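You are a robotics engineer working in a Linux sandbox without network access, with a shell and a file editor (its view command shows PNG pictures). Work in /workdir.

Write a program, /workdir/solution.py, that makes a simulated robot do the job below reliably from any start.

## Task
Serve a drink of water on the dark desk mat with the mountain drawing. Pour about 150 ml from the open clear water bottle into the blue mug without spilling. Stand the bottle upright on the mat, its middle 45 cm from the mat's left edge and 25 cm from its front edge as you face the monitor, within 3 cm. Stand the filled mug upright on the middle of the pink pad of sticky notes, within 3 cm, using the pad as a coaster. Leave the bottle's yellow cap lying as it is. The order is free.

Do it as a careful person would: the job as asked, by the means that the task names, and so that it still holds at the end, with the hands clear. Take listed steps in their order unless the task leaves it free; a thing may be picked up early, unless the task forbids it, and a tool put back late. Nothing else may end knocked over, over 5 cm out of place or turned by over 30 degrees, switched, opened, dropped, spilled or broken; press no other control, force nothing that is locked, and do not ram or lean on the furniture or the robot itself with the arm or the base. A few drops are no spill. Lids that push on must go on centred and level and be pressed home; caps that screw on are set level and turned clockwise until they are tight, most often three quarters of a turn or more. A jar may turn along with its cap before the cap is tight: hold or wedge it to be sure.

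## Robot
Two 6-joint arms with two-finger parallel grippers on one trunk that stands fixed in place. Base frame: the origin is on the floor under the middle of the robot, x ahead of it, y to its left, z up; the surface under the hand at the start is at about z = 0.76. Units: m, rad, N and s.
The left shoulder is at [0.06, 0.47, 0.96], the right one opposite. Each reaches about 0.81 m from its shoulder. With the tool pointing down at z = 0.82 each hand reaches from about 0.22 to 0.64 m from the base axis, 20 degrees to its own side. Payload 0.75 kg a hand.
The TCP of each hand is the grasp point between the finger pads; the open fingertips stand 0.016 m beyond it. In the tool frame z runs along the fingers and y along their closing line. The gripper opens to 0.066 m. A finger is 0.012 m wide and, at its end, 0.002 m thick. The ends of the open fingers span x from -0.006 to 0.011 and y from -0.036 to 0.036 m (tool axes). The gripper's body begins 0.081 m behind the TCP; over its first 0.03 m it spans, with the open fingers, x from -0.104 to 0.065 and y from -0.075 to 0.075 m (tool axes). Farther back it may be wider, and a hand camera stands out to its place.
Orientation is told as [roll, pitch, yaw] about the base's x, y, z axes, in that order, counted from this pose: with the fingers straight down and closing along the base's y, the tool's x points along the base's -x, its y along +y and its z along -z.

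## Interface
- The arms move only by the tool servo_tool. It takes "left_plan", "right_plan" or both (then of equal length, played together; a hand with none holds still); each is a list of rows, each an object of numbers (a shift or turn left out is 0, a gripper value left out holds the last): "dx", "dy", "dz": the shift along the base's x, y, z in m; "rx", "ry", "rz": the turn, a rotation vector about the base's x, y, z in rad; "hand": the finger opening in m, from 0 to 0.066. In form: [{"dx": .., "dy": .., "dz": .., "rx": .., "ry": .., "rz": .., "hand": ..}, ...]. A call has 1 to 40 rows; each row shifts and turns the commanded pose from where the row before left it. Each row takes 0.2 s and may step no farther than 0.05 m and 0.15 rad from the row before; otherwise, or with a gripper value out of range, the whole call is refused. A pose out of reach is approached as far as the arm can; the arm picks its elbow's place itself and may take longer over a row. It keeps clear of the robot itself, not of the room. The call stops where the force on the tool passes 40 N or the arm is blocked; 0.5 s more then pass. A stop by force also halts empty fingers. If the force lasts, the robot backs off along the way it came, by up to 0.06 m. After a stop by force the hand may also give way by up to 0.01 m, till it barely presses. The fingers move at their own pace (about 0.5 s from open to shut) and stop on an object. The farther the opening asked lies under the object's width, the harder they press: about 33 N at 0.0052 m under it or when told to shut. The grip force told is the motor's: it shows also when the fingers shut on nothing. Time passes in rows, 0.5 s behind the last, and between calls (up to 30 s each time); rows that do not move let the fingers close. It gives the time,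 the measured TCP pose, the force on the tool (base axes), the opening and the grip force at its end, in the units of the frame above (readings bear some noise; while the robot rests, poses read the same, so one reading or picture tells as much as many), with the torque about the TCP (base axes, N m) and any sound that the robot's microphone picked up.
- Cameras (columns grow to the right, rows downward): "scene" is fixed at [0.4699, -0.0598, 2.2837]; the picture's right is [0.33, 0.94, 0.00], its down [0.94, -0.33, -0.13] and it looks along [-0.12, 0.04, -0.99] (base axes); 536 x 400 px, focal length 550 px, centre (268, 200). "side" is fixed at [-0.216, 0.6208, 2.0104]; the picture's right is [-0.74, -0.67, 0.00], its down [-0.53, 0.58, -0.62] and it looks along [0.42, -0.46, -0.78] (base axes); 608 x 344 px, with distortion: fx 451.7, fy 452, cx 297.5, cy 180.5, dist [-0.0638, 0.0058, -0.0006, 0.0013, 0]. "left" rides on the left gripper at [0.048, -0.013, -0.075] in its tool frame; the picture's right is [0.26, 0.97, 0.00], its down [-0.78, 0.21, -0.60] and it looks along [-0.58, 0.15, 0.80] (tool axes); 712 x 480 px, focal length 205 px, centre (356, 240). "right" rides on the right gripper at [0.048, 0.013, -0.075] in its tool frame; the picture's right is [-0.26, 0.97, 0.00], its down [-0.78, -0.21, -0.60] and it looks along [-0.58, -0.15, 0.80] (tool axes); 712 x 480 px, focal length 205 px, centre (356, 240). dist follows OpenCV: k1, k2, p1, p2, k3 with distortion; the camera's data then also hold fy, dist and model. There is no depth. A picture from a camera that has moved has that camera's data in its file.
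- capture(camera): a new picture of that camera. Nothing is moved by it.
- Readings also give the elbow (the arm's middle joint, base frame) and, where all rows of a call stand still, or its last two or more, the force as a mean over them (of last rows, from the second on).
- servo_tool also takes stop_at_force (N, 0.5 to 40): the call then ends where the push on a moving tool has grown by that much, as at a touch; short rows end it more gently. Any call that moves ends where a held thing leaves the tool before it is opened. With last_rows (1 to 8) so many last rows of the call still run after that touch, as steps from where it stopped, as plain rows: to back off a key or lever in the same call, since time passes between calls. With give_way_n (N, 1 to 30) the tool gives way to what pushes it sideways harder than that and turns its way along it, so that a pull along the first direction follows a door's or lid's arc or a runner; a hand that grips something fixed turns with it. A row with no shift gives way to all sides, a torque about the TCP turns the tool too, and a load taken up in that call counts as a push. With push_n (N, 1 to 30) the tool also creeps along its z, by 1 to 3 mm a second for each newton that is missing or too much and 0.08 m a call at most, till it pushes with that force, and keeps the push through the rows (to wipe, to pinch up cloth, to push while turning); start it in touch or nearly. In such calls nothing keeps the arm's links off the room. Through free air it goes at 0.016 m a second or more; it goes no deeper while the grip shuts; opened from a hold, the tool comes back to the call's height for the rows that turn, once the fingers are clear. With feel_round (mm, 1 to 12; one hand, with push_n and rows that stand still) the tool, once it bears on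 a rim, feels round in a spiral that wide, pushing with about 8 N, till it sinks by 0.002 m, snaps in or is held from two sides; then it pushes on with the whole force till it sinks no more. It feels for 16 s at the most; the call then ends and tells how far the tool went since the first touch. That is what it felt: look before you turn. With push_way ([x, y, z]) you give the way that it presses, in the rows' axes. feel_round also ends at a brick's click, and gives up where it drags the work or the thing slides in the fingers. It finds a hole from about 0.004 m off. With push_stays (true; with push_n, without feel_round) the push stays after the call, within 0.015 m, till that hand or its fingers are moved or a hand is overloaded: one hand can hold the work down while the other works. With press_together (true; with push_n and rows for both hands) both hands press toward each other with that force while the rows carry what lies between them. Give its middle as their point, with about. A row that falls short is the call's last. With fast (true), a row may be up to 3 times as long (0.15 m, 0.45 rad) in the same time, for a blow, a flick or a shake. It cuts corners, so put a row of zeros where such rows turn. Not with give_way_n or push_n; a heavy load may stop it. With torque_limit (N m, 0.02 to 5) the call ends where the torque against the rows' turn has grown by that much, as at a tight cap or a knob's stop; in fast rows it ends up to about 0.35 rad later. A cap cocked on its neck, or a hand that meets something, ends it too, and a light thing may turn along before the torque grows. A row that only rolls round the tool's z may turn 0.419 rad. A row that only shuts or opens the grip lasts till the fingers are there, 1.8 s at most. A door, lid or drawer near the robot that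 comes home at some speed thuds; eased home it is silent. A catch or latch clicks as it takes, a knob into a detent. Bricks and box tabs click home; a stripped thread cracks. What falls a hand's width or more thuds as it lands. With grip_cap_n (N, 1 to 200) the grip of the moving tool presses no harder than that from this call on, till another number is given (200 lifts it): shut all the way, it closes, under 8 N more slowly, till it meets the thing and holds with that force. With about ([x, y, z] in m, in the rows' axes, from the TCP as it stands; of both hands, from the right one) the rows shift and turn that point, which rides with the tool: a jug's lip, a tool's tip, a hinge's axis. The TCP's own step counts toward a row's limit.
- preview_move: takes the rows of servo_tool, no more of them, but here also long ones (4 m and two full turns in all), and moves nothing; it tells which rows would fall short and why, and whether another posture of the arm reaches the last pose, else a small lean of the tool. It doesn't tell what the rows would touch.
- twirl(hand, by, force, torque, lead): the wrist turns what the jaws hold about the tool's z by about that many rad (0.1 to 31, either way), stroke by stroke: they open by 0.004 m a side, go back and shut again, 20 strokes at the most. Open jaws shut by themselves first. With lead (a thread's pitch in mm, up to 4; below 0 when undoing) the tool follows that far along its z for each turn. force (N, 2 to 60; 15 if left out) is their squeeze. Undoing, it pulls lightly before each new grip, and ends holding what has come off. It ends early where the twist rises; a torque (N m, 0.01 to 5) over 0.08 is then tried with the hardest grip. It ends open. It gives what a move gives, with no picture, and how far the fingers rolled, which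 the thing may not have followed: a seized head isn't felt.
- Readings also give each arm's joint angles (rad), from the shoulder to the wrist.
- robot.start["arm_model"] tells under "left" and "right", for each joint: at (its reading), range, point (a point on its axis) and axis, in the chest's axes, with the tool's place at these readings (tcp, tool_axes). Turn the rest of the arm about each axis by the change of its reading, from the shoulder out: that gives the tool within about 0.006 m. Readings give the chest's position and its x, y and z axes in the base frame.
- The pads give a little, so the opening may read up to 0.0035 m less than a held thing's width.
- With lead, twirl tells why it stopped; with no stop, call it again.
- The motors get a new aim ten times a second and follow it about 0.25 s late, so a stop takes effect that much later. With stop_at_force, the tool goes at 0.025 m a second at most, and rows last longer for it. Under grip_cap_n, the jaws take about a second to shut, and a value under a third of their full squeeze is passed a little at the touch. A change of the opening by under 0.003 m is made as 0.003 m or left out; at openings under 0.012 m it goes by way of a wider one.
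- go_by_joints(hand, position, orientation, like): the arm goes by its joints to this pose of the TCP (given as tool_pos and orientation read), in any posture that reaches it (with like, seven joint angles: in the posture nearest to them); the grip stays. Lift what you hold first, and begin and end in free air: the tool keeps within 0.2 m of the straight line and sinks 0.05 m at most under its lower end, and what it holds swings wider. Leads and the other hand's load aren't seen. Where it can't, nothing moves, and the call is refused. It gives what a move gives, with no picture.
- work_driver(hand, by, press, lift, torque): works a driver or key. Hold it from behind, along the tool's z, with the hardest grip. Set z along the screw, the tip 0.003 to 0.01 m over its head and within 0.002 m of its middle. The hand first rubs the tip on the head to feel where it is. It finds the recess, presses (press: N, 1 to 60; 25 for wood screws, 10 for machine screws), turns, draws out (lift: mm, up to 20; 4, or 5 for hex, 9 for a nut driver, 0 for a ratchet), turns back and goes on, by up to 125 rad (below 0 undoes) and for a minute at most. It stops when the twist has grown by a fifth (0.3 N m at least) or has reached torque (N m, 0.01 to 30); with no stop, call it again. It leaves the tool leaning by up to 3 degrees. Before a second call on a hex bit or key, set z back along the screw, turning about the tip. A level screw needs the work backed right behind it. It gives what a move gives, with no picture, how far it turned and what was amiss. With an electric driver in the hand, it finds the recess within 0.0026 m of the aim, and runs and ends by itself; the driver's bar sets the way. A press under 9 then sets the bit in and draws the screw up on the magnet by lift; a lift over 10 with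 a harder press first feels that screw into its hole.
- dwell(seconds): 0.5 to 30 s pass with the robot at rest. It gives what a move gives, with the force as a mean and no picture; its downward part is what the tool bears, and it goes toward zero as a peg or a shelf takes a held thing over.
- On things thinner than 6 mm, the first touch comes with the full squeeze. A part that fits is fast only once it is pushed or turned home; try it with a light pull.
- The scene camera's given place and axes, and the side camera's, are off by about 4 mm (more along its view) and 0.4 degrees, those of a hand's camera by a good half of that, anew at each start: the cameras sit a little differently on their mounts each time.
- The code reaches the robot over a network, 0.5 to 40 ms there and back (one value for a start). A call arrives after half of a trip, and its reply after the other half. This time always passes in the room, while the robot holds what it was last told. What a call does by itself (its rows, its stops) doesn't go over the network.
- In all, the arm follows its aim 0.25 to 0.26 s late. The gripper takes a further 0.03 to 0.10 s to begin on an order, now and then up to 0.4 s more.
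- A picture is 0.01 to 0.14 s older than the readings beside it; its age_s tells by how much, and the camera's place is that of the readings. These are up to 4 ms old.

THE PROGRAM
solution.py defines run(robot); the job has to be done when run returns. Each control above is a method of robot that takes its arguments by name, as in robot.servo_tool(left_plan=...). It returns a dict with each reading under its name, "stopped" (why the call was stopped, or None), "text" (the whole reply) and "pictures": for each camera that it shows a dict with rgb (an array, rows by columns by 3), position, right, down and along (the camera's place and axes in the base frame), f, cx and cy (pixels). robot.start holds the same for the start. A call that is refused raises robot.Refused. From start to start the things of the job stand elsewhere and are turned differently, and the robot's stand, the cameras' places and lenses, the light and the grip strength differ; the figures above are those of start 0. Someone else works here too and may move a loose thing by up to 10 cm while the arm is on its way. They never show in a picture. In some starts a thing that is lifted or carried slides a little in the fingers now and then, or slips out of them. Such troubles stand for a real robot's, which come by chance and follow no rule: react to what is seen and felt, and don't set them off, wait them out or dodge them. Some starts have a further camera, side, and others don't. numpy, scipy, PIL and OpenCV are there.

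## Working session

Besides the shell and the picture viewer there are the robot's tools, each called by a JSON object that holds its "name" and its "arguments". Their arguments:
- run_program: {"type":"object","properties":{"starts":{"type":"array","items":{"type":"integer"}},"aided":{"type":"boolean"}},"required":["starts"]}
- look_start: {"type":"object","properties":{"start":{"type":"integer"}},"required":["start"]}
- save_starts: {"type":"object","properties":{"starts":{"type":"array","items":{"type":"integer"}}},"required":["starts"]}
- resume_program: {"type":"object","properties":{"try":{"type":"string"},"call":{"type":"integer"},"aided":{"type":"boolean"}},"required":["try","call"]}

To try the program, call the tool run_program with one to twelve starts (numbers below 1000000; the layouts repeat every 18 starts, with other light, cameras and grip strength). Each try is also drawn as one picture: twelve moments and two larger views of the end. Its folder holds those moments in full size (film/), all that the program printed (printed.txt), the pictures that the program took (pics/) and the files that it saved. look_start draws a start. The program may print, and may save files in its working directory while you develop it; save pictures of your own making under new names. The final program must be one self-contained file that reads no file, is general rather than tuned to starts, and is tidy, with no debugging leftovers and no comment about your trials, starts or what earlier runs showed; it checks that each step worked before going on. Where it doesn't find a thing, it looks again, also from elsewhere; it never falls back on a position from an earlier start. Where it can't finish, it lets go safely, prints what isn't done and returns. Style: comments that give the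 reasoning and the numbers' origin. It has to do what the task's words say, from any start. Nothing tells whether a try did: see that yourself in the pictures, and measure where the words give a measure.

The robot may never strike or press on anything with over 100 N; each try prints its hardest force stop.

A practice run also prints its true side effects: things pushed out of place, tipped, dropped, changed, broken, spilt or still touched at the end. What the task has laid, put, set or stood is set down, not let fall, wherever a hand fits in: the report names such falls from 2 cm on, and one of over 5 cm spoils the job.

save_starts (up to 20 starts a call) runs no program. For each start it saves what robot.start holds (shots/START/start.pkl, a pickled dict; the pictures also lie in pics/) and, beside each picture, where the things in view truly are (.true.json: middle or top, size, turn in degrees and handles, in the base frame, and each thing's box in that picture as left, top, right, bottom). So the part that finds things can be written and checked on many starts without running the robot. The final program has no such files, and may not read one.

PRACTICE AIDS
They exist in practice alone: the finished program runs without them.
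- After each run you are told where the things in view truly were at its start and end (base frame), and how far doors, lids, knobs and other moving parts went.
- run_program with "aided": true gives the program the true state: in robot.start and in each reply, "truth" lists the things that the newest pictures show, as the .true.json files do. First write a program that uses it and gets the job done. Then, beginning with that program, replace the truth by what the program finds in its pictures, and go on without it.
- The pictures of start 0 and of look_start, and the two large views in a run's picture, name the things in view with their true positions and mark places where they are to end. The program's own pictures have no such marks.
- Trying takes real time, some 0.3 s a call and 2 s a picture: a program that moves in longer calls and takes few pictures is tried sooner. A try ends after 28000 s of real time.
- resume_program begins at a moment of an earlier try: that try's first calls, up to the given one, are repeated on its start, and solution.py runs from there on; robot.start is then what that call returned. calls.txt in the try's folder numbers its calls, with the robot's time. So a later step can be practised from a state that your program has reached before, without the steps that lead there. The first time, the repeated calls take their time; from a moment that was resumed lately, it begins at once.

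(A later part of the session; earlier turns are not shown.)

```bash
cd /workdir; cat src/p2_plan.py
```

```text
# ---------------------------------------------------------------------------------------------
# The arms' geometry, as robot.start["arm_model"] tells it. A stance is a pose written as
# (x, y, z, azimuth, pitch, roll): the fingers point along the azimuth, down by the pitch, and
# the hand is rolled to the left about that level line. All functions take stacks of them.
# ---------------------------------------------------------------------------------------------
SHOULDER = {"left": np.array([0.06, 0.47, 0.96]), "right": np.array([0.06, -0.47, 0.96])}
UPPER_ARM, FOREARM, WRIST_TO_TCP = np.hypot(0.3, 0.06), 0.3, 0.1997
TOOL_DOWN = np.diag([-1.0, 1.0, -1.0])                       # tool axes at orientation zero
TOOL_AHEAD = np.array([[0, 0, 1.0], [0, 1, 0], [-1, 0, 0]])  # and with the fingers along x
WIDE_OPEN = 0.066

# The wrist bends down for grips from above and up for grips from the side. Straight, it would
# have to spin round, so the two postures are changed between only at the resting place.
BENT_DOWN, BENT_UP = 1, -1


def about(axis, angle):
    """Rotation matrices about the base's x (0), y (1) or z (2)."""
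    angle = np.asarray(angle, float)
    matrix, i, j = np.zeros(angle.shape + (3, 3)), (axis + 1) % 3, (axis + 2) % 3
    matrix[..., axis, axis] = 1
    matrix[..., i, i] = matrix[..., j, j] = np.cos(angle)
    matrix[..., j, i], matrix[..., i, j] = np.sin(angle), -np.sin(angle)
    return matrix


def stance_of(pos, azimuth, pitch, roll=0.0):
    x, y, z = np.moveaxis(np.asarray(pos), -1, 0)
    return np.stack(np.broadcast_arrays(x, y, z, azimuth, pitch, roll), -1)


def pose_of(stance):
    azimuth, pitch, roll = np.moveaxis(stance[..., 3:], -1, 0)
    return stance[..., :3], about(2, azimuth) @ about(0, -roll) @ about(1, pitch) @ TOOL_AHEAD


def shifted(stance, shift):
    shift = np.asarray(shift)
    return stance + np.concatenate([shift, np.zeros_like(shift)], -1)


def joints_of(hand, wrist, pos, axes):
    """Waist, rise of the upper arm, bend of the elbow, and the wrist's roll, bend and roll."""
    reach = pos - WRIST_TO_TCP * axes[..., 2] - SHOULDER[hand]
    length = np.linalg.norm(reach, axis=-1)
    corner = lambda near, far: np.arccos(np.clip(
        (near ** 2 + length ** 2 - far ** 2) / (2 * near * length), -1, 1))
    rise = np.arcsin(reach[..., 2] / length) + corner(UPPER_ARM, FOREARM)
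    bend = corner(UPPER_ARM, FOREARM) + corner(FOREARM, UPPER_ARM)
    rest = about(1, rise - bend) @ about(2, -bearing(reach)) @ axes @ TOOL_AHEAD.T
    return np.stack([bearing(reach), rise, bend,
                     np.arctan2(wrist * rest[..., 1, 0], -wrist * rest[..., 2, 0]),
                     wrist * np.arccos(np.clip(rest[..., 0, 0], -1, 1)),
                     np.arctan2(wrist * rest[..., 0, 1], wrist * rest[..., 0, 2])], -1)


def elbow_of(hand, joints):
    upper_arm = about(2, joints[..., 0]) @ about(1, -joints[..., 1])
    return SHOULDER[hand] + UPPER_ARM * upper_arm[..., 0]


def pose_from_joints(hand, joints):
    waist, rise, bend, first_roll, wrist_bend, last_roll = np.moveaxis(joints, -1, 0)
    forearm = about(2, waist) @ about(1, bend - rise)
    axes = forearm @ about(0, first_roll) @ about(1, wrist_bend) @ about(0, last_roll) @ TOOL_AHEAD
    return elbow_of(hand, joints) + FOREARM * forearm[..., 0] + WRIST_TO_TCP * axes[..., 2], axes


def joint_margin(joints):
    """Radians left to the nearest end of a joint's range. A nearly straight elbow or wrist
    counts as an end, since small moves of the tool swing these joints widely there."""
    low = np.array([-3.05, 0.16, 0.45, -3.05, -1.83, -3.05])
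    high = np.array([3.05, 3.18, 2.90, 3.05, 2.20, 3.05])
    to_ends = np.minimum(joints - low, high - joints).min(-1)
    return np.minimum(to_ends, np.abs(joints[..., 4]) - 0.15)


def hand_balls(opening):
    """Balls (x, y, z, radius) in the tool frame that cover the fingers, the rail they run on,
    the cameras on both sides and the wrist."""
    finger = np.array([(0.003, 0.002, 0.010, 0.008), (0.002, 0.008, -0.010, 0.014),
                       (0.0, 0.013, -0.035, 0.021), (0.0, 0.008, -0.058, 0.027)])
    rail = [(x, y, -0.083, 0.017) for x in (-0.025, 0.025) for y in (0.02, 0.06)]
    half = np.vstack([finger + [0, opening / 2, 0, 0], rail, (-0.085, 0.007, -0.106, 0.023)])
    middle = [(0.046, 0, -0.085, 0.022), (-0.08, 0, -0.12, 0.028), (0, 0, -0.125, 0.045),
              (0, 0, -0.165, 0.038), (0, 0, -WRIST_TO_TCP, 0.038)]
    return np.vstack([half, half * [1, -1, 1, 1], middle])


def placed_balls(balls, pos, axes):
    centres = pos[..., None, :] + balls[:, :3] @ np.swapaxes(axes, -1, -2)
    return np.concatenate([centres, np.broadcast_to(balls[:, 3:], centres.shape[:-1] + (1,))], -1)


def arm_balls(hand, joints, opening):
    """The hand's balls and the forearm's, in the base frame."""
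    balls = placed_balls(hand_balls(opening), *pose_from_joints(hand, joints))
    elbow = np.concatenate([elbow_of(hand, joints), np.full(joints.shape[:-1] + (1,), 0.045)], -1)
    share = np.array([0.15, 0.3, 0.5, 0.75])[:, None]
    forearm = balls[..., -1:, :] * (1 - share) + elbow[..., None, :] * share
    return np.concatenate([balls, forearm], -2)


def gap_between(balls, others):
    """The least gap between each stack of balls and one list of others."""
    a, b = balls[..., :3], others[:, :3]
    squares = np.sum(a * a, -1)[..., None] + np.sum(b * b, -1) - 2 * a @ b.T
    return (np.sqrt(np.abs(squares)) - balls[..., 3:] - others[:, 3]).min((-1, -2))


# ---------------------------------------------------------------------------------------------
# Grips, and the room that the desk leaves for them
# ---------------------------------------------------------------------------------------------
MUG_OPENING = 0.030  # leaves 13 mm on both sides of the mug's wall
CARRY_HEIGHT = 0.03  # clears the cap and the pad, and a thing that slips has not far to fall
PLACED = 0.02  # of the task's 3 cm; the rest is for the error of measuring it
PARTS = {"mug": ("mug", "handle"), "bottle": ("bottle",)}
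NEEDED, AMPLE = 0.012, 0.035  # least room for a move that the camera has checked; plenty of room


def stands_on(foot, place):
    return foot is not None and place is not None and level_distance(foot, place) < PLACED


def apart(place, neighbour, wanted, most):
    """The place, moved by no more than most so as to have the wanted distance from a neighbour."""
    lack = wanted - level_distance(place, neighbour)
    return place + np.clip(lack, 0, most) * heading(bearing(place - neighbour))


@dataclass
class Grip:
    """How a thing sits in a hand: its foot and its axis in the tool frame."""
    name: str
    foot: np.ndarray
    axis: np.ndarray
    doubtful: bool = False  # the last look did not find the thing where the fingers can have it

    @classmethod
    def seen(cls, name, thing, pose):
        return cls(name, pose[1].T @ (thing[0] - pose[0]), pose[1].T @ thing[1])

    @classmethod
    def planned(cls, name, foot, pitch):
        """For a hand at the origin and azimuth zero, with the thing upright on this foot."""
        return cls.seen(name, (np.array(foot), UP), pose_of(stance_of(np.zeros(3), 0.0, pitch)))

    @property
    def balls(self):
        profile = {"bottle": [(0.02, 0.033), (0.055, 0.033), (0.09, 0.033), (0.125, 0.033),
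                              (0.15, 0.030), (0.175, 0.021), (0.2, 0.016)],
                   "mug": [(0.025, 0.043), (0.07, 0.043)]}[self.name]
        return np.array([(*(self.foot + up * self.axis), radius) for up, radius in profile])

    @property
    def height(self):
        """How far up the thing the fingers have it."""
        return -self.foot @ self.axis

    @property
    def loose(self):
        """Whether it has slid so far that it had better be taken anew: the mug hangs by its very
        rim, or the bottle sits so that the hand would crowd the mug in pouring."""
        if self.name == "mug":
            return self.doubtful or self.height > MUG_H
        swung = self.axis @ BOTTLE_GRIP.axis < np.cos(deg(12))
        return self.doubtful or swung or self.height > GRIP_HEIGHT + 0.022

    def thing(self, pose):
        return pose[0] + pose[1] @ self.foot, pose[1] @ self.axis

    def stance(self, foot, azimuth, tilt=0.0):
        """The stance that has the thing's foot here, upright or tilted to the left."""
        x, y, z = TOOL_AHEAD @ self.axis
        pitch = np.arctan2(-x, z)
        if self.name == "bottle":  # making up for more swing would straighten the wrist
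            pitch = np.clip(pitch, 0, deg(28))
        angles = stance_of(np.zeros(3), azimuth, pitch, tilt - np.arcsin(y))
        return shifted(angles, foot - pose_of(angles)[1] @ self.foot)


# The bottle is held at its label, above its weight, with its axis just inside the pads; the
# 15 degrees keep the wrist off the robot's platform. The mug's wall is pinched 17 mm under the
# rim, with the mug to either side. Leaning the hand gives more reach, but the flat fingers then
# lie across the wall's curve, so each pitch comes with a cost, in m of room.
GRIP_HEIGHT = 0.09
BOTTLE_GRIP = Grip.planned("bottle", (-0.005, 0.0008, -GRIP_HEIGHT), deg(15))
OFF_BOTTLE = 0.07  # this far up from the grip, and then back, the fingers are clear of it
MUG_GRIPS = [(Grip.planned("mug", (0, side * (MUG_R + MUG_BORE) / 2, -0.078), deg(pitch)), cost)
             for pitch, cost in ((90, 0.0), (76, 0.007), (62, 0.015), (50, 0.04))
             for side in (1, -1)]


@dataclass
class Desk:
    """Where everything stands: foot points in the map, and the bearing of the mug's handle."""
    middle: np.ndarray
    goal: np.ndarray
    pad: np.ndarray = None
    cap: np.ndarray = None
    bottle: np.ndarray = None
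    mug: np.ndarray = None
    handle: float = 0.0
    squeeze: float = 0.0  # how much of the NEEDED room is given up, where there is no other way

    def footing(self, place):
        """The point on the mat or on the pad where a mug at this place stands."""
        on_pad = self.pad is not None and level_distance(place, self.pad) < PAD_HALF
        return np.r_[place[:2], MAT_Z + PAD_H * on_pad]

    # The mug and the bottle need 87 mm from axis to axis, and the bottle lands up to 15 mm off
    # its aim. Where the pad lies that near to the goal, each gives way by part of its 3 cm.
    @property
    def bottle_aim(self):
        return apart(self.goal, self.pad, 0.11, 0.008)

    @property
    def mug_aim(self):
        on_pad = self.footing(self.pad)
        return apart(on_pad, self.bottle, 0.097, 0.012 * stands_on(self.bottle, self.goal))

    def handle_post(self, mug, handle):
        return mug + (HANDLE_OUT - 0.018) * heading(handle)

    def gap(self, balls, skip=()):
        """The least gap between each stack of balls and the things not named in skip."""
        posts = [("mug", self.mug, MUG_R, MUG_H), ("pad", self.pad, 1.3 * PAD_HALF, PAD_H),
                 ("handle", self.handle_post(self.mug, self.handle), 0.018, 0.088),
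                 ("bottle", self.bottle, BOTTLE_R, 0.165), ("bottle", self.bottle, 0.018, BOTTLE_H),
                 ("cap", self.cap, CAP_R, CAP_H), ("mat", self.middle, 9.0, 0.0)]
        # The furniture is fixed to the mat's place: the shelf with all that is on it, the
        # monitor, and the charger on the mat's far right. Last comes the robot's own platform.
        x, y, _ = self.middle
        boxes = [((x + 0.165, -9, 0), (9, 9, 1.01)),
                 ((x + 0.25, -9, 0), (9, 9, 9)),
                 ((x + 0.105, y - 0.415, 0), (9, y - 0.205, 0.815)),
                 ((-9, -0.62, 0), (0.18, 0.62, 0.833))]
        centres, z = balls[..., :3], balls[..., 2]
        beyond = [np.stack([level_distance(centres, foot) - radius, z - foot[2] - height], -1)
                  for name, foot, radius, height in posts if name not in skip and foot is not None]
        beyond += [np.maximum(np.array(low) - centres, centres - high) for low, high in boxes]
        distances = [np.linalg.norm(np.maximum(part, 0), axis=-1) + np.minimum(part.max(-1), 0)
                     for part in beyond]
        return (np.min(distances, 0) - balls[..., 3]).min(-1) + self.squeeze

    def room(self, hand, wrist, stances, opening, grip=None, skip=(), others=None):
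        """The least gap of the arm and what it holds at each stance. A tenth of the joints'
        margin counts as a gap too, so that NEEDED also covers the readings' error of 6 degrees."""
        pos, axes = pose_of(stances)
        joints = joints_of(hand, wrist, pos, axes)
        balls = arm_balls(hand, joints, opening)
        if grip is not None:
            skip += PARTS[grip.name]
        gaps = [joint_margin(joints) / 10, self.gap(balls, skip)]
        if grip is not None:
            load = placed_balls(grip.balls, pos, axes)
            gaps.append(self.gap(load, skip + ("mat", "pad")))
            balls = np.concatenate([balls, load], -2)
        if others is not None:
            gaps.append(gap_between(balls, others))
        return np.min(gaps, 0)

    def free_spots(self, name, near):
        """Places on the bare mat for this thing, with 3 cm to spare all round and clear of the
        bottle's goal; the nearest come first."""
        spots = grid(self.middle - [0.02, 0, 0], (0.12, 0.36), MAT_Z, 0.04).reshape(-1, 3)
        spots = np.vstack([np.clip(near, spots[0], spots[-1]), spots])
        spots = spots[np.argsort(level_distance(spots, near))]
        balls = np.c_[spots, np.full(len(spots), MUG_R)][:, None]
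        gaps = self.gap(balls, PARTS[name] + ("mat",))
        return spots[(gaps > 0.03) & (level_distance(spots, self.goal) > 0.11)]


# ---------------------------------------------------------------------------------------------
# Plans. Each tries a fan of azimuths and takes the one with the most room, up to AMPLE; small
# costs, counted in m of room, then decide among equals. None means that there is no way.
# ---------------------------------------------------------------------------------------------
def best_of(room, cost):
    """The index and merit of the best choice, or None if none has the room that is needed."""
    merit = np.where(room >= NEEDED, np.minimum(room, AMPLE) - cost, -np.inf)
    index = np.unravel_index(merit.argmax(), merit.shape)
    return (index, merit[index]) if np.isfinite(merit[index]) else None


def fan(hand, place, widest, step):
    """Azimuths around the line from the shoulder to this place, and how far off it they are."""
    off = deg(np.arange(-widest, widest + 1, step))
    return bearing(place - SHOULDER[hand]) + off, np.abs(off)


def standing_room(desk, grip, foot):
    """The room for the thing itself, just above this foot. Where it stands already, it fits."""
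    if level_distance(foot, getattr(desk, grip.name)) < 0.001:
        return AMPLE
    body = placed_balls(grip.balls, *pose_of(grip.stance(foot + CARRY_HEIGHT * UP, 0.0)))
    return desk.gap(body, PARTS[grip.name] + ("mat", "pad", "cap"))


def bottle_approach(grip, foot, azimuth, back):
    """The stance this far short of the grip. Beyond 7 cm it rises, for a better view of the mat."""
    back = np.asarray(back)[..., None]
    rise = 0.7 * np.maximum(back - 0.07, 0)
    return shifted(grip.stance(foot, azimuth), rise * UP - back * heading(azimuth))


def plan_bottle_azimuth(desk, foot, grip=BOTTLE_GRIP):
    """From where the right hand can reach in to, and back out from, the bottle standing here."""
    azimuths, off = fan("right", foot, 70, 5)
    way_in = bottle_approach(grip, foot, azimuths[:, None], [0, 0.035, 0.07, 0.105, 0.14])
    way_out = bottle_approach(grip, foot + OFF_BOTTLE * UP, azimuths[:, None], [0, OFF_BOTTLE])
    stances = np.concatenate([way_in, way_out], 1)
    room = desk.room("right", BENT_UP, stances, WIDE_OPEN, skip=("bottle",)).min(1)
    best = best_of(np.minimum(room, standing_room(desk, grip, foot)), 0.005 * off)
    return best and azimuths[best[0]]


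def bottle_can_go(desk):
    """Whether the bottle can be both taken where it is and stood on its place."""
    places = desk.bottle, desk.bottle_aim
    return all(plan_bottle_azimuth(desk, foot) is not None for foot in places)


# The way of the bottle's lip as it tilts: degrees, distance short of the mug's axis, height over
# the mug's foot. It is the lowest way that keeps the hand and the bottle 15 mm off the mug and
# 25 mm off the mat, and from 55 degrees on, before a full bottle runs, it is over the opening.
LIP_WAY = np.array([(0, 0.135, 0.240), (20, 0.095, 0.235), (40, 0.048, 0.205), (55, 0.018, 0.170),
                    (62, 0.013, 0.150), (68, 0.012, 0.135), (76, 0.012, 0.126), (84, 0.012, 0.121),
                    (92, 0.011, 0.117), (110, 0.010, 0.117)])
CLEAR_TILT, FIRST_TILT, LAST_TILT = deg(45), deg(58), deg(102)


def pouring_stance(grip, mug, azimuth, tilt):
    short, height = (np.interp(tilt, deg(LIP_WAY[:, 0]), LIP_WAY[:, k])[..., None] for k in (1, 2))
    left, sin, cos = heading(azimuth + np.pi / 2), np.sin(tilt)[..., None], np.cos(tilt)[..., None]
    lip = mug + height * UP - short * left
    foot = lip - BOTTLE_H * (cos * UP + sin * left) - MOUTH_R * (cos * left - sin * UP)
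    return grip.stance(foot, azimuth, tilt)


def pouring_way(desk, grip, azimuth, tilts, mouth_error):
    """Stances for the grip as it truly is. They make up for the mouth's error, and are raised
    as far as the hand needs: a bottle that has slid has its lip nearer to the hand. The error
    may be the hand's or the bottle's, so the hand is reckoned both with it and without."""
    error = mouth_error * np.minimum(tilts / FIRST_TILT, 1)[:, None]
    stances = pouring_stance(grip, desk.mug - error, azimuth, tilts)
    stances = shifted(stances, np.arange(0, 0.041, 0.002)[:, None, None] * UP)
    gaps = np.min([desk.gap(placed_balls(hand_balls(0.06), *pose_of(hand)), ("bottle",))
                   for hand in (stances, shifted(stances, error))], 0)
    return stances[np.argmax(gaps >= np.minimum(gaps.max(0), NEEDED), 0), np.arange(len(tilts))]


def watching_stance(mug, side, distance):
    """The left hand with its camera on this side of the mug, 50 degrees above the rim: it sees
    the far wall down to the floor, and the bottle's mouth between the fingers."""
    camera = mug + MUG_H * UP + distance * (np.cos(deg(50)) * heading(side) + np.sin(deg(50)) * UP)
    angles = stance_of(np.zeros(3), side - np.pi, deg(60))
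    return shifted(angles, camera - pose_of(angles)[1] @ [0.048, -0.013, -0.075])


def plan_pour(desk):
    """The right hand's azimuth, the left hand's stance, and their merit."""
    if not bottle_can_go(desk):
        return None
    azimuths, off = fan("right", desk.mug, 70, 5)
    tilts = np.linspace(0, LAST_TILT, 12)
    stances = pouring_stance(BOTTLE_GRIP, desk.mug, azimuths[:, None], tilts)
    room = desk.room("right", BENT_UP, stances, 0.06, BOTTLE_GRIP, skip=("mug", "cap")).min(1)
    # The straighter the elbow, the more force the joints' friction reads as: 20 N at a bend of
    # 1.5 rad, but over 30 N at 0.9 rad, which is too near the 40 N that stop a move.
    bend = joints_of("right", BENT_UP, *pose_of(stances))[..., 2].min(1)
    cost = 0.005 * off + 0.1 * np.maximum(1.35 - bend, 0)
    while (pour := best_of(room, cost)) is not None:
        way = pose_of(stances[pour[0]])
        swept = np.concatenate([arm_balls("right", joints_of("right", BENT_UP, *way), 0.06),
                                placed_balls(BOTTLE_GRIP.balls, *way)], 1).reshape(-1, 4)
        aside, distance = deg(np.arange(-60, 26, 5)), np.array([0.18, 0.20, 0.22])[:, None]
        # The left hand faces the bottle's mouth, best from 25 degrees aside and from nearby.
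        sides = azimuths[pour[0]] + np.pi / 2 + aside
        watches = watching_stance(desk.mug, sides, distance[..., None])
        watch = best_of(desk.room("left", BENT_DOWN, watches, WIDE_OPEN, others=swept),
                        0.004 * np.abs(aside + deg(25)) + 0.3 * (distance - 0.18))
        if watch is not None:
            return azimuths[pour[0]], watches[watch[0]], min(pour[1], watch[1])
        room[pour[0]] = 0
    return None


def mug_room(desk, hand, grip, foot):
    """Azimuths at which this hand could hold the mug standing here, and the room at each."""
    azimuths, off = fan(hand, foot, 150, 15)
    stances = grip.stance(foot + np.array([0, 0.09])[:, None] * UP, azimuths[:, None])
    room = desk.room(hand, BENT_DOWN, stances, MUG_OPENING, skip=("mug", "handle")).min(1)
    return azimuths, off, np.minimum(room, standing_room(desk, grip, foot))


def handle_room(desk, foot, handles):
    balls = np.concatenate([desk.handle_post(foot + 0.055 * UP, handles),
                            np.full(handles.shape + (1,), 0.02)], -1)
    return desk.gap(balls[..., None, :], ("mug", "handle"))


@dataclass
class Carry:
    hand: str
    grip: Grip
    taking: float   # the azimuths at which the mug is taken
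    setting: float  # and set down
    target: np.ndarray
    handle: float   # as it will point at the target
    merit: float


def plan_carry(desk, target):
    """The best hand, grip and azimuth for taking the mug to the target."""
    plans = []
    for hand in SHOULDER:
        for grip, cost in MUG_GRIPS:
            taking, taking_off, taking_room = mug_room(desk, hand, grip, desk.mug)
            setting, setting_off, setting_room = mug_room(desk, hand, grip, target)
            # The outer finger must pass the handle by.
            from_handle = wrap(bearing(grip.stance(np.zeros(3), taking)) - desk.handle)
            taking_room[np.abs(from_handle) < deg(55)] = 0
            twist = setting - taking[:, None]
            room = np.minimum(np.minimum(taking_room[:, None], setting_room),
                              handle_room(desk, target, desk.handle + twist))
            off = taking_off[:, None] + setting_off
            best = best_of(room, cost + 0.004 * np.abs(twist) + 0.002 * off)
            if best is not None:
                (i, j), merit = best
                handle = desk.handle + twist[i, j]
                plans.append(Carry(hand, grip, taking[i], setting[j], target, handle, merit))
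    return max(plans, key=lambda plan: plan.merit, default=None)


def plan_mug_to_pad(desk):
    """The carry to the pad or, where neither hand reaches both places, to a spot between."""
    direct = plan_carry(desk, desk.mug_aim)
    if direct is not None:
        return direct
    best, best_merit = None, -np.inf
    for spot in relay_spots(desk):
        first = plan_carry(desk, spot)
        second = first and plan_carry(replace(desk, mug=spot, handle=first.handle), desk.mug_aim)
        if second and min(first.merit, second.merit) > best_merit:
            best, best_merit = first, min(first.merit, second.merit)
    return best


def relay_spots(desk):
    """Free spots, from the one nearest to where both hands work well outward."""
    return desk.free_spots("mug", (0.33, 0.03, MAT_Z))[:16]


def plan_before_pour(desk):
    """The carry that should come before the pour, or None to pour where the mug stands. Filling
    it on the pad is best, as no water is carried then. Next comes filling it where it is, and
    last at a spot between, which takes two carries."""
    def merit_at(mug, handle):
        then = replace(desk, mug=mug, handle=handle)
        pour = plan_pour(then)
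        if pour is None:
            return -np.inf
        if stands_on(mug, desk.pad):
            return pour[2]
        then.bottle = desk.bottle_aim
        onward = plan_carry(then, then.mug_aim)
        return min(pour[2], onward.merit if onward else -0.05) - 0.006

    best, best_merit = None, merit_at(desk.mug, desk.handle)
    targets = [(desk.mug_aim, 0.0)] + [(spot, 0.008) for spot in relay_spots(desk)]
    for target, cost in targets:
        if cost and best_merit > 0.008:
            break
        carry = None if stands_on(desk.mug, target) else plan_carry(desk, target)
        merit = min(carry.merit, merit_at(target, carry.handle)) - cost if carry else -np.inf
        if merit > best_merit:
            best, best_merit = carry, merit
    return best


def plan_route(room_at, start, end, spread):
    """Stances along a short way from start to end that keeps AMPLE room where it can, bent at
    two places by about spread; None if it is tighter than NEEDED and than its own ends."""
    if room_at(end) < 0:
        return None
    share = np.linspace(0, 3, 31)
    blend = np.maximum(1 - np.abs(share[:, None] - np.arange(4)), 0)
    straight = start + (end - start) * np.linspace(0, 1, 4)[:, None]

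    def ways(bends):
        return blend @ (straight + np.pad(bends.reshape(-1, 2, 6), ((0, 0), (1, 1), (0, 0))))

    def score(bends):
        # A step with no room at all costs eleven times its length; the worst place counts extra.
        stances = ways(bends)
        steps = np.linalg.norm(np.diff(stances, axis=1) * [1, 1, 1, 0.1, 0.1, 0.1], axis=-1)
        lack = (np.maximum(AMPLE - room_at(stances), 0) / AMPLE) ** 2
        return -np.sum(steps * (1 + 5 * (lack[:, 1:] + lack[:, :-1])), 1) - 2 * lack.max(1)

    way = ways(np.zeros(12))[0]
    for scale in (1, 2):
        room = room_at(way)
        if room.min() >= min(AMPLE if scale == 1 else NEEDED, room[0], room[-1]) - 0.002:
            return way
        way = ways(climb(score, np.zeros(12), np.tile(spread, 2) * scale + 1e-6, 7, 100)[0])[0]
    room = room_at(way)
    return way if room.min() >= min(NEEDED, room[0], room[-1]) - 0.002 else None
```

```bash
cd /workdir; sed -n 1,400p src/p3_job.py
```

```text
# ---------------------------------------------------------------------------------------------
# An arm
# ---------------------------------------------------------------------------------------------
class Setback(Exception):
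    """Something is not as planned. The job goes on from a fresh look at the desk."""


class Blocked(Setback):
    """A move has ended at the force limit, or makes no headway."""


class DeadEnd(Setback):
    """With the hands at rest, no next step is to be found."""


# Paces, in m for each row of 0.2 s. A turn counts as the way of a point at LEVER from its axis.
BRISK, STEADY, GENTLE = 0.03, 0.014, 0.008
LEVER = 0.25

# Friction lets each joint trail its command by about this angle, in the way that it last moved.
SLACK = np.array([0.002, 0.016, 0.007, 0.005, 0.005, 0.005])

# What the opening reads on the 64 mm bottle, which gives, and on the mug's 5 mm wall, whose
# curve holds leaning fingers up to 10 mm apart.
HELD_WIDTH = {"bottle": (0.048, 0.064), "mug": (0.002, 0.014)}

# Resting places: beside the mat, out of the overhead camera's way and higher than the bottle.
REST = {("left", BENT_DOWN): stance_of((0.24, 0.55, 1.06), deg(-30), deg(90)),
        ("right", BENT_DOWN): stance_of((0.24, -0.55, 1.06), deg(10), deg(90)),
        ("right", BENT_UP): stance_of((0.37, -0.61, 1.06), deg(-24), deg(2))}


class Arm:
    """One arm with its camera. Its true pose is that of the joints as read plus offsets, which
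    each look at the mat renews; they change less from pose to pose than the tool's error does."""

    def __init__(self, robot, hand):
        self.robot, self.hand = robot, hand
        self.offsets, self.slack, self.lead = np.zeros(6), SLACK, np.zeros(6)
        self.grip = None
        self.note(robot.start)
        self.camera = self.in_tool_frame(robot.start["pictures"][hand])
        self.first_joints = self.joints

    def note(self, reply):
        self.reply = reply
        self.width = reply[self.hand + "_gripper_width"]
        self.wrist = BENT_DOWN if reply[self.hand + "_joint angles"][5] > 0 else BENT_UP
        axes = Rotation.from_euler("xyz", reply[self.hand + "_orientation"]).as_matrix() @ TOOL_DOWN
        pos = np.array(reply[self.hand + "_tool_pos"])
        self.joints = joints_of(self.hand, self.wrist, pos, axes)
        if self.grip is not None:
            low, high = HELD_WIDTH[self.grip.name]
            if not low < self.width < high:
                name, self.grip = self.grip.name, None
                raise Setback(f"the {name} is not in the {self.hand} hand")
        if why := reply["stopped"]:
            self.lead = np.zeros(6)  # a stop resets the command to where the arm is
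            raise (Blocked if "force" in why else Setback)(why)

    @property
    def pose(self):
        return pose_from_joints(self.hand, self.joints + self.offsets)

    @property
    def stance(self):
        pos, axes = self.pose
        azimuth, roll, pitch = Rotation.from_matrix(axes @ TOOL_AHEAD.T).as_euler("ZXY")
        return stance_of(pos, azimuth, pitch, -roll)

    @property
    def load(self):
        """The foot and axis of what the hand holds."""
        return self.grip.thing(self.pose)

    @property
    def resting(self):
        return np.linalg.norm(self.pose[0] - REST[self.hand, self.wrist][:3]) < 0.04

    def off_from(self, pos, axes):
        """The distance and the angle between the hand and this pose."""
        return np.linalg.norm(self.pose[0] - pos), np.linalg.norm(turn_between(axes, self.pose[1]))

    def picture(self):
        return self.robot.capture(camera=self.hand)["pictures"][self.hand]

    def in_tool_frame(self, picture):
        view, (pos, axes) = View(picture), pose_from_joints(self.hand, self.joints)
        return view.placed(axes.T @ (view.pos - pos), axes.T @ view.axes)

    def find_camera(self):
        """Correct the camera's place on the hand, from two pictures of the open fingers."""
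        error = mount_error([self.camera, self.in_tool_frame(self.picture())])
        self.camera = self.camera.moved(error, np.eye(3))

    def mounted(self, view, joints):
        pos, axes = pose_from_joints(self.hand, joints + self.offsets)
        return view.placed(pos + axes @ self.camera.pos, axes @ self.camera.axes)

    def view(self):
        return self.mounted(View(self.picture()), self.joints)

    def correct(self, pose, joints):
        """Note that the hand truly had this pose when its joints read so."""
        self.offsets = wrap(joints_of(self.hand, self.wrist, *pose) - joints)

    def locate(self, mat, view, joints):
        """The view, located on the mat if enough of that shows. The readings are up to 8 degrees
        off; once corrected, they drift by less than 3."""
        view = self.mounted(view, joints)
        for span in (3, 8) if self.offsets.any() else (8,):
            located = mat.locate(view, span)
            if located is not None:
                axes = located.axes @ self.camera.axes.T
                self.correct((located.pos - axes @ self.camera.pos, axes), joints)
                return located
        return view

    def look(self, mat):
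        return self.locate(mat, View(self.picture()), self.joints)

    def locate_anew(self, mat):
        """Locate the hand by its picture from the start, or failing that by a new one. Returns
        how far its place on the map then lay from its reading."""
        self.offsets, joints = np.zeros(6), self.first_joints
        self.locate(mat, self.camera, joints)
        if not self.offsets.any():
            joints = self.joints
            self.look(mat)
        (located, read), _ = pose_from_joints(self.hand, np.array([joints + self.offsets, joints]))
        return located - read

    def send(self, rows):
        for first in range(0, len(rows), 40):
            self.note(self.robot.servo_tool(**{self.hand + "_plan": rows[first:first + 40]}))

    def set_opening(self, opening):
        if abs(self.width - opening) > 0.003:
            self.send([{"hand": opening}])

    def follow(self, pos, axes):
        """Play a row for each pose. The command leads each joint by its slack; the lead builds
        up over the first few millimetres, so that a tiny correction does not overshoot."""
        way = joints_of(self.hand, self.wrist, pos, axes) - self.offsets
        way = np.unwrap(np.vstack([self.joints, way]), axis=0)
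        leads = [self.lead]
        for step in np.diff(way, axis=0):
            leads.append(np.clip(leads[-1] + 3 * step, -self.slack, self.slack))
        pos, axes = pose_from_joints(self.hand, way + leads)
        rows = []
        for shift, rotation in zip(np.diff(pos, axis=0), map(turn_between, axes, axes[1:])):
            parts = 1 + int(max(np.linalg.norm(shift) / 0.048, np.linalg.norm(rotation) / 0.145))
            values = (np.r_[shift, rotation] / parts).tolist()
            rows += [dict(zip(("dx", "dy", "dz", "rx", "ry", "rz"), values))] * parts
        self.lead = leads[-1]
        self.send(rows)
        return way[-1] - way[0], wrap(self.joints - way[0]), leads[-1] - leads[0]

    def learn_slack(self, asked, moved, added):
        """After a short move in free air: a joint that has moved is at the end of its slack,
        and where it turned back, it misses its aim by twice the error of that slack."""
        went = (np.abs(moved) > 0.001) & (moved * asked > 0)
        turned_back = went & (np.abs(added) > self.slack)
        short_by = turned_back * (asked - moved) * np.sign(asked)
        self.slack = np.clip(self.slack + 0.4 * short_by, 0.4 * SLACK, 1.6 * SLACK)
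        within_slack = np.clip(self.lead, -0.7 * self.slack, 0.7 * self.slack)
        self.lead = np.where(went, np.sign(asked) * self.slack, within_slack)

    def move(self, stances, pace):
        """From where the hand is, through these stances. With the arm stretched out, friction
        alone may read as 40 N, so only a second stop is taken for an obstacle."""
        stances = np.atleast_2d(stances)
        try:
            self.glide(stances, pace)
        except Blocked:
            away = stances - self.stance
            away[:, 3:] = LEVER * wrap(away[:, 3:])
            self.glide(stances[np.linalg.norm(away, axis=1).argmin():], min(pace, STEADY))

    def glide(self, stances, pace):
        """Cut the way through these stances into rows of an even pace, and play them."""
        pos, axes = (np.concatenate([now[None], then])
                     for now, then in zip(self.pose, pose_of(stances)))
        turns = Rotation.from_matrix(axes)
        steps = np.maximum(np.linalg.norm(np.diff(pos, axis=0), axis=1),
                           LEVER * (turns[1:] * turns[:-1].inv()).magnitude())
        along = np.r_[0, np.cumsum(steps + 1e-9)]
        at = np.linspace(0, along[-1], 2 + int(along[-1] / pace))[1:]
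        outcome = self.follow(np.stack([np.interp(at, along, part) for part in pos.T], -1),
                              Slerp(along, turns)(at).as_matrix())
        if along[-1] < 0.02:  # over a longer way the arm's sag changes too
            self.learn_slack(*outcome)
        distance, angle = self.off_from(pos[-1], axes[-1])
        if distance > 0.06 or angle > deg(8):  # twice what sag and friction leave over
            raise Blocked(f"the {self.hand} hand does not follow its way")

    def settle(self, stance, pace):
        """Move there and make up what the soft joints leave over: to 3 mm and a degree."""
        for _ in range(4):
            before, _ = self.off_from(*pose_of(stance))
            self.move(stance, pace)
            distance, angle = self.off_from(*pose_of(stance))
            if distance < 0.003 and angle < deg(1):
                return
            if distance > max(0.012, 0.6 * before):
                raise Blocked(f"the {self.hand} hand does not get to its place")

    def change_posture(self, wrist):
        """Bend the wrist the other way; only for an empty hand at its resting place."""
        pos, axes = pose_of(REST[self.hand, wrist])
        like = list(self.reply[self.hand + "_joint angles"][:4]) + [0.0, float(wrist), 0.0]
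        orientation = Rotation.from_matrix(axes @ TOOL_DOWN.T).as_euler("xyz")
        self.note(self.robot.go_by_joints(hand=self.hand, position=pos.tolist(),
                                          orientation=orientation.tolist(), like=like))
        if self.wrist != wrist:
            raise Setback(f"the {self.hand} wrist has not changed its posture")

    def take(self, name, thing):
        """Shut the fingers on a thing that stands there; the opening tells if they have it."""
        self.send([{"hand": 0.0}])
        self.grip = Grip.seen(name, thing, self.pose)
        self.note(self.reply)

    def lower_and_release(self, floor):
        """Lower the load until it stands at about this height. Friction hides the touch from
        the force reading, so it is told by the hand staying behind its command."""
        stalls = 0
        for _ in range(14):
            pos, axes = self.pose
            with suppress(Blocked):
                self.follow((pos - 0.004 * UP)[None], axes[None])
            stalls = stalls + 1 if pos[2] - self.pose[0][2] < 0.0015 else 0
            if stalls >= (2 if self.load[0][2] < floor + 0.005 else 4):
                break
        name, self.grip = self.grip.name, None
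        self.set_opening(MUG_OPENING if name == "mug" else WIDE_OPEN)


# ---------------------------------------------------------------------------------------------
# The job
# ---------------------------------------------------------------------------------------------
MOVED = 0.015    # a thing that shows this far from its place has been moved; fits are good to 5 mm
ENOUGH_ML = 138  # below this the drink is topped up
ROUNDS = 18      # the longest plan takes four; the rest are for setbacks

# A load is looked at after this much way. A bottle that has slid down onto the mat swings by
# half a degree for each millimetre that it is dragged, and can be measured up to 25 degrees.
LEG = {"mug": 0.13, "bottle": 0.05}

# Least qualities: each is about two thirds of the least that the thing scores in full view.
FINDERS = {"pad": (find_pad, 0.45), "cap": (find_cap, 0.6), "mug": (find_mug, 0.42),
           "bottle": (find_bottle, 0.13)}
HELD_SEEN = {"mug": 0.45, "bottle": 1.6}
RIM_SEEN, MOUTH_SEEN = 0.3, 0.2
BOTTLE_SEEN = 0.85  # a standing bottle scores over 1, a fit that misses it under 0.8


class Job:
    def __init__(self, robot):
        self.robot = robot
        self.arms = {hand: Arm(robot, hand) for hand in SHOULDER}
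        self.left, self.right = self.arms["left"], self.arms["right"]
        self.desk = self.mat = None
        self.camera_error, self.gains = np.zeros(3), 1.0  # of the overhead camera
        self.leeway = {"mug": 0.0, "bottle": 0.0}
        self.poured, self.mug_carried = 0.0, False
        self.tilt = 0.0
        self.dry_tilt = FIRST_TILT  # a tilt at which the bottle is known not to run yet
        self.mouth_error = np.zeros(3)  # where its mouth is seen, less where it should be

    # Seeing ----------------------------------------------------------------------------------
    def overhead(self):
        view = View(self.robot.capture(camera="scene")["pictures"]["scene"], self.gains)
        return view.moved(self.camera_error, np.eye(3))

    def map_desk(self):
        """Clear the overhead camera's view, find the mat and locate both hands on it."""
        for arm in self.arms.values():
            arm.move(REST[arm.hand, BENT_DOWN], BRISK)
            arm.set_opening(WIDE_OPEN)
        view = self.overhead()
        found = find_mat(view) or find_mat(View(self.robot.start["pictures"]["scene"]))
        if found is None:
            raise Setback("the desk mat is not to be seen")
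        middle, yaw, height_error = found
        # The camera's 0.4 degrees shift the map by a centimetre or two. Left to the joints'
        # offsets, that would double as an arm swings round, so the map is moved to agree with
        # the hands' readings on average.
        self.mat = MatMap(view.moved(height_error * UP, np.eye(3)), middle)
        for arm in self.arms.values():
            arm.find_camera()
        shift = np.mean([arm.locate_anew(self.mat) for arm in self.arms.values()], 0) * [1, 1, 0]
        self.camera_error, middle = height_error * UP - shift, middle - shift
        view = view.moved(self.camera_error, np.eye(3))
        self.mat, self.gains = MatMap(view, middle), white_balance(view, middle)
        for arm in self.arms.values():
            arm.locate_anew(self.mat)
        # The robot faces the monitor, so the mat's front edge is at -x and its left at +y.
        goal = (middle + (BOTTLE_FROM_FRONT - MAT_HALF[0]) * heading(yaw)
                + (MAT_HALF[1] - BOTTLE_FROM_LEFT) * heading(yaw + np.pi / 2))
        self.desk = Desk(middle, goal)

    def spot(self, view, name):
        """Where a thing stands, if it shows clearly anywhere on the mat."""
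        finder, limit = FINDERS[name]
        # The search ends where the shelf begins, since there are pink and yellow things on it.
        centre, half = self.desk.middle - [0.035, 0, 0], MAT_HALF + [0, 0.03]
        if name == "bottle" and self.desk.cap is not None:
            view = view.without_cap(self.desk.cap)
        foot, quality = finder(view, centre, half)
        if quality < limit or np.any(np.abs(foot - centre)[:2] > half):
            return None
        if name != "mug":
            return foot
        foot, quality = fit_rim(view, foot)
        if self.desk.footing(foot)[2] > MAT_Z:
            foot, quality = fit_rim(view, find_mug(view, foot, 0.03, PAD_H)[0])
        return foot if quality > RIM_SEEN else None

    def views_from_elsewhere(self):
        """The overhead view, then as many more as are asked for, from the hands above the mat."""
        yield self.overhead()
        yield self.overhead()
        for arm, side in ((self.left, 1), (self.right, -1)):
            self.take_posture(arm, BENT_DOWN)
            for out in (0.25, 0.05):
                y = side * np.clip(side * self.desk.middle[1] + out, 0.06, 0.4)  # within reach
                arm.move(stance_of((0.3, y, 1.08), deg(-20 * side), deg(90)), BRISK)
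                yield arm.look(self.mat)
            arm.move(REST[arm.hand, BENT_DOWN], BRISK)

    def survey(self):
        """Find everything anew, with both hands at rest."""
        desk, missing = self.desk, ["pad", "mug", "bottle"]
        for count, view in enumerate(self.views_from_elsewhere()):
            if count == 0:
                desk.cap = self.spot(view, "cap")
            for name in list(missing):
                if (foot := self.spot(view, name)) is not None:
                    setattr(desk, name, foot)
                    missing.remove(name)
                    if name == "mug":
                        desk.handle = find_handle(view, foot)
            # The mug hides a pad that it stands on.
            if "pad" in missing and "mug" not in missing and desk.footing(desk.mug)[2] > MAT_Z:
                missing.remove("pad")
            if not missing:
                break
        for arm in self.arms.values():
            self.park(arm)
        if missing:
            raise DeadEnd(f"no upright {' or '.join(missing)} is to be seen")

    def keep_track(self):
        """Note what has been moved since; a thing that an arm hides is taken to have stayed."""
        view = self.overhead()
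        held = [arm.grip.name for arm in self.arms.values() if arm.grip is not None]
        for name in FINDERS:
            foot, known = None if name in held else self.spot(view, name), getattr(self.desk, name)
            if foot is not None and (known is None or level_distance(foot, known) > MOVED):
                print(f"The {name} now stands at {foot[:2].round(3)}.")
                setattr(self.desk, name, foot)
                if name == "mug":
                    self.desk.handle = find_handle(view, foot)

    def missed(self, name):
        """The setback of a hand not seeing a thing in its place. If the thing has not been moved,
        the hand is farther off than reckoned, so the next look for it has more leeway."""
        self.leeway[name] = min(self.leeway[name] + 0.01, 0.03)
        return Setback(f"the {name} is not where it was")

    def confirm_mug(self, view, expected):
        """Measure the mug in a hand's view; it has to stand where the plan has it."""
        limit = MOVED + self.leeway["mug"]
        found, _ = find_mug(view, expected, limit + 0.015, expected[2] - MAT_Z)
        foot, quality = max((fit_rim(view, start) for start in (found, self.desk.mug)),
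                            key=itemgetter(1))
        if quality < RIM_SEEN or level_distance(foot, expected) > limit:
            raise self.missed("mug")
        self.desk.mug = foot

    def sight_bottle(self, spread):
        """The bottle's pose in the right hand's view, within about spread of its known place."""
        known = self.desk.bottle
        bottle, quality = fit_bottle(self.right.view(), (known, UP), spread)
        if quality < BOTTLE_SEEN or np.linalg.norm(bottle[0] - known) > MOVED + spread:
            raise self.missed("bottle")
        return bottle

    def check_load(self, arm):
        """See how the load sits in the fingers now: it sags there, and it may have slid."""
        if arm.grip.name == "bottle":
            view = View(arm.picture()).placed(arm.camera.pos, arm.camera.axes)
            bottle, quality = fit_held_bottle(view, (arm.grip.foot, arm.grip.axis))
            seen = Grip("bottle", *bottle)
        else:
            view, (foot, axis) = arm.look(self.mat), arm.load
            mug, quality = max((fit_mug(view, (foot - slid * axis, axis), 0.004)
```

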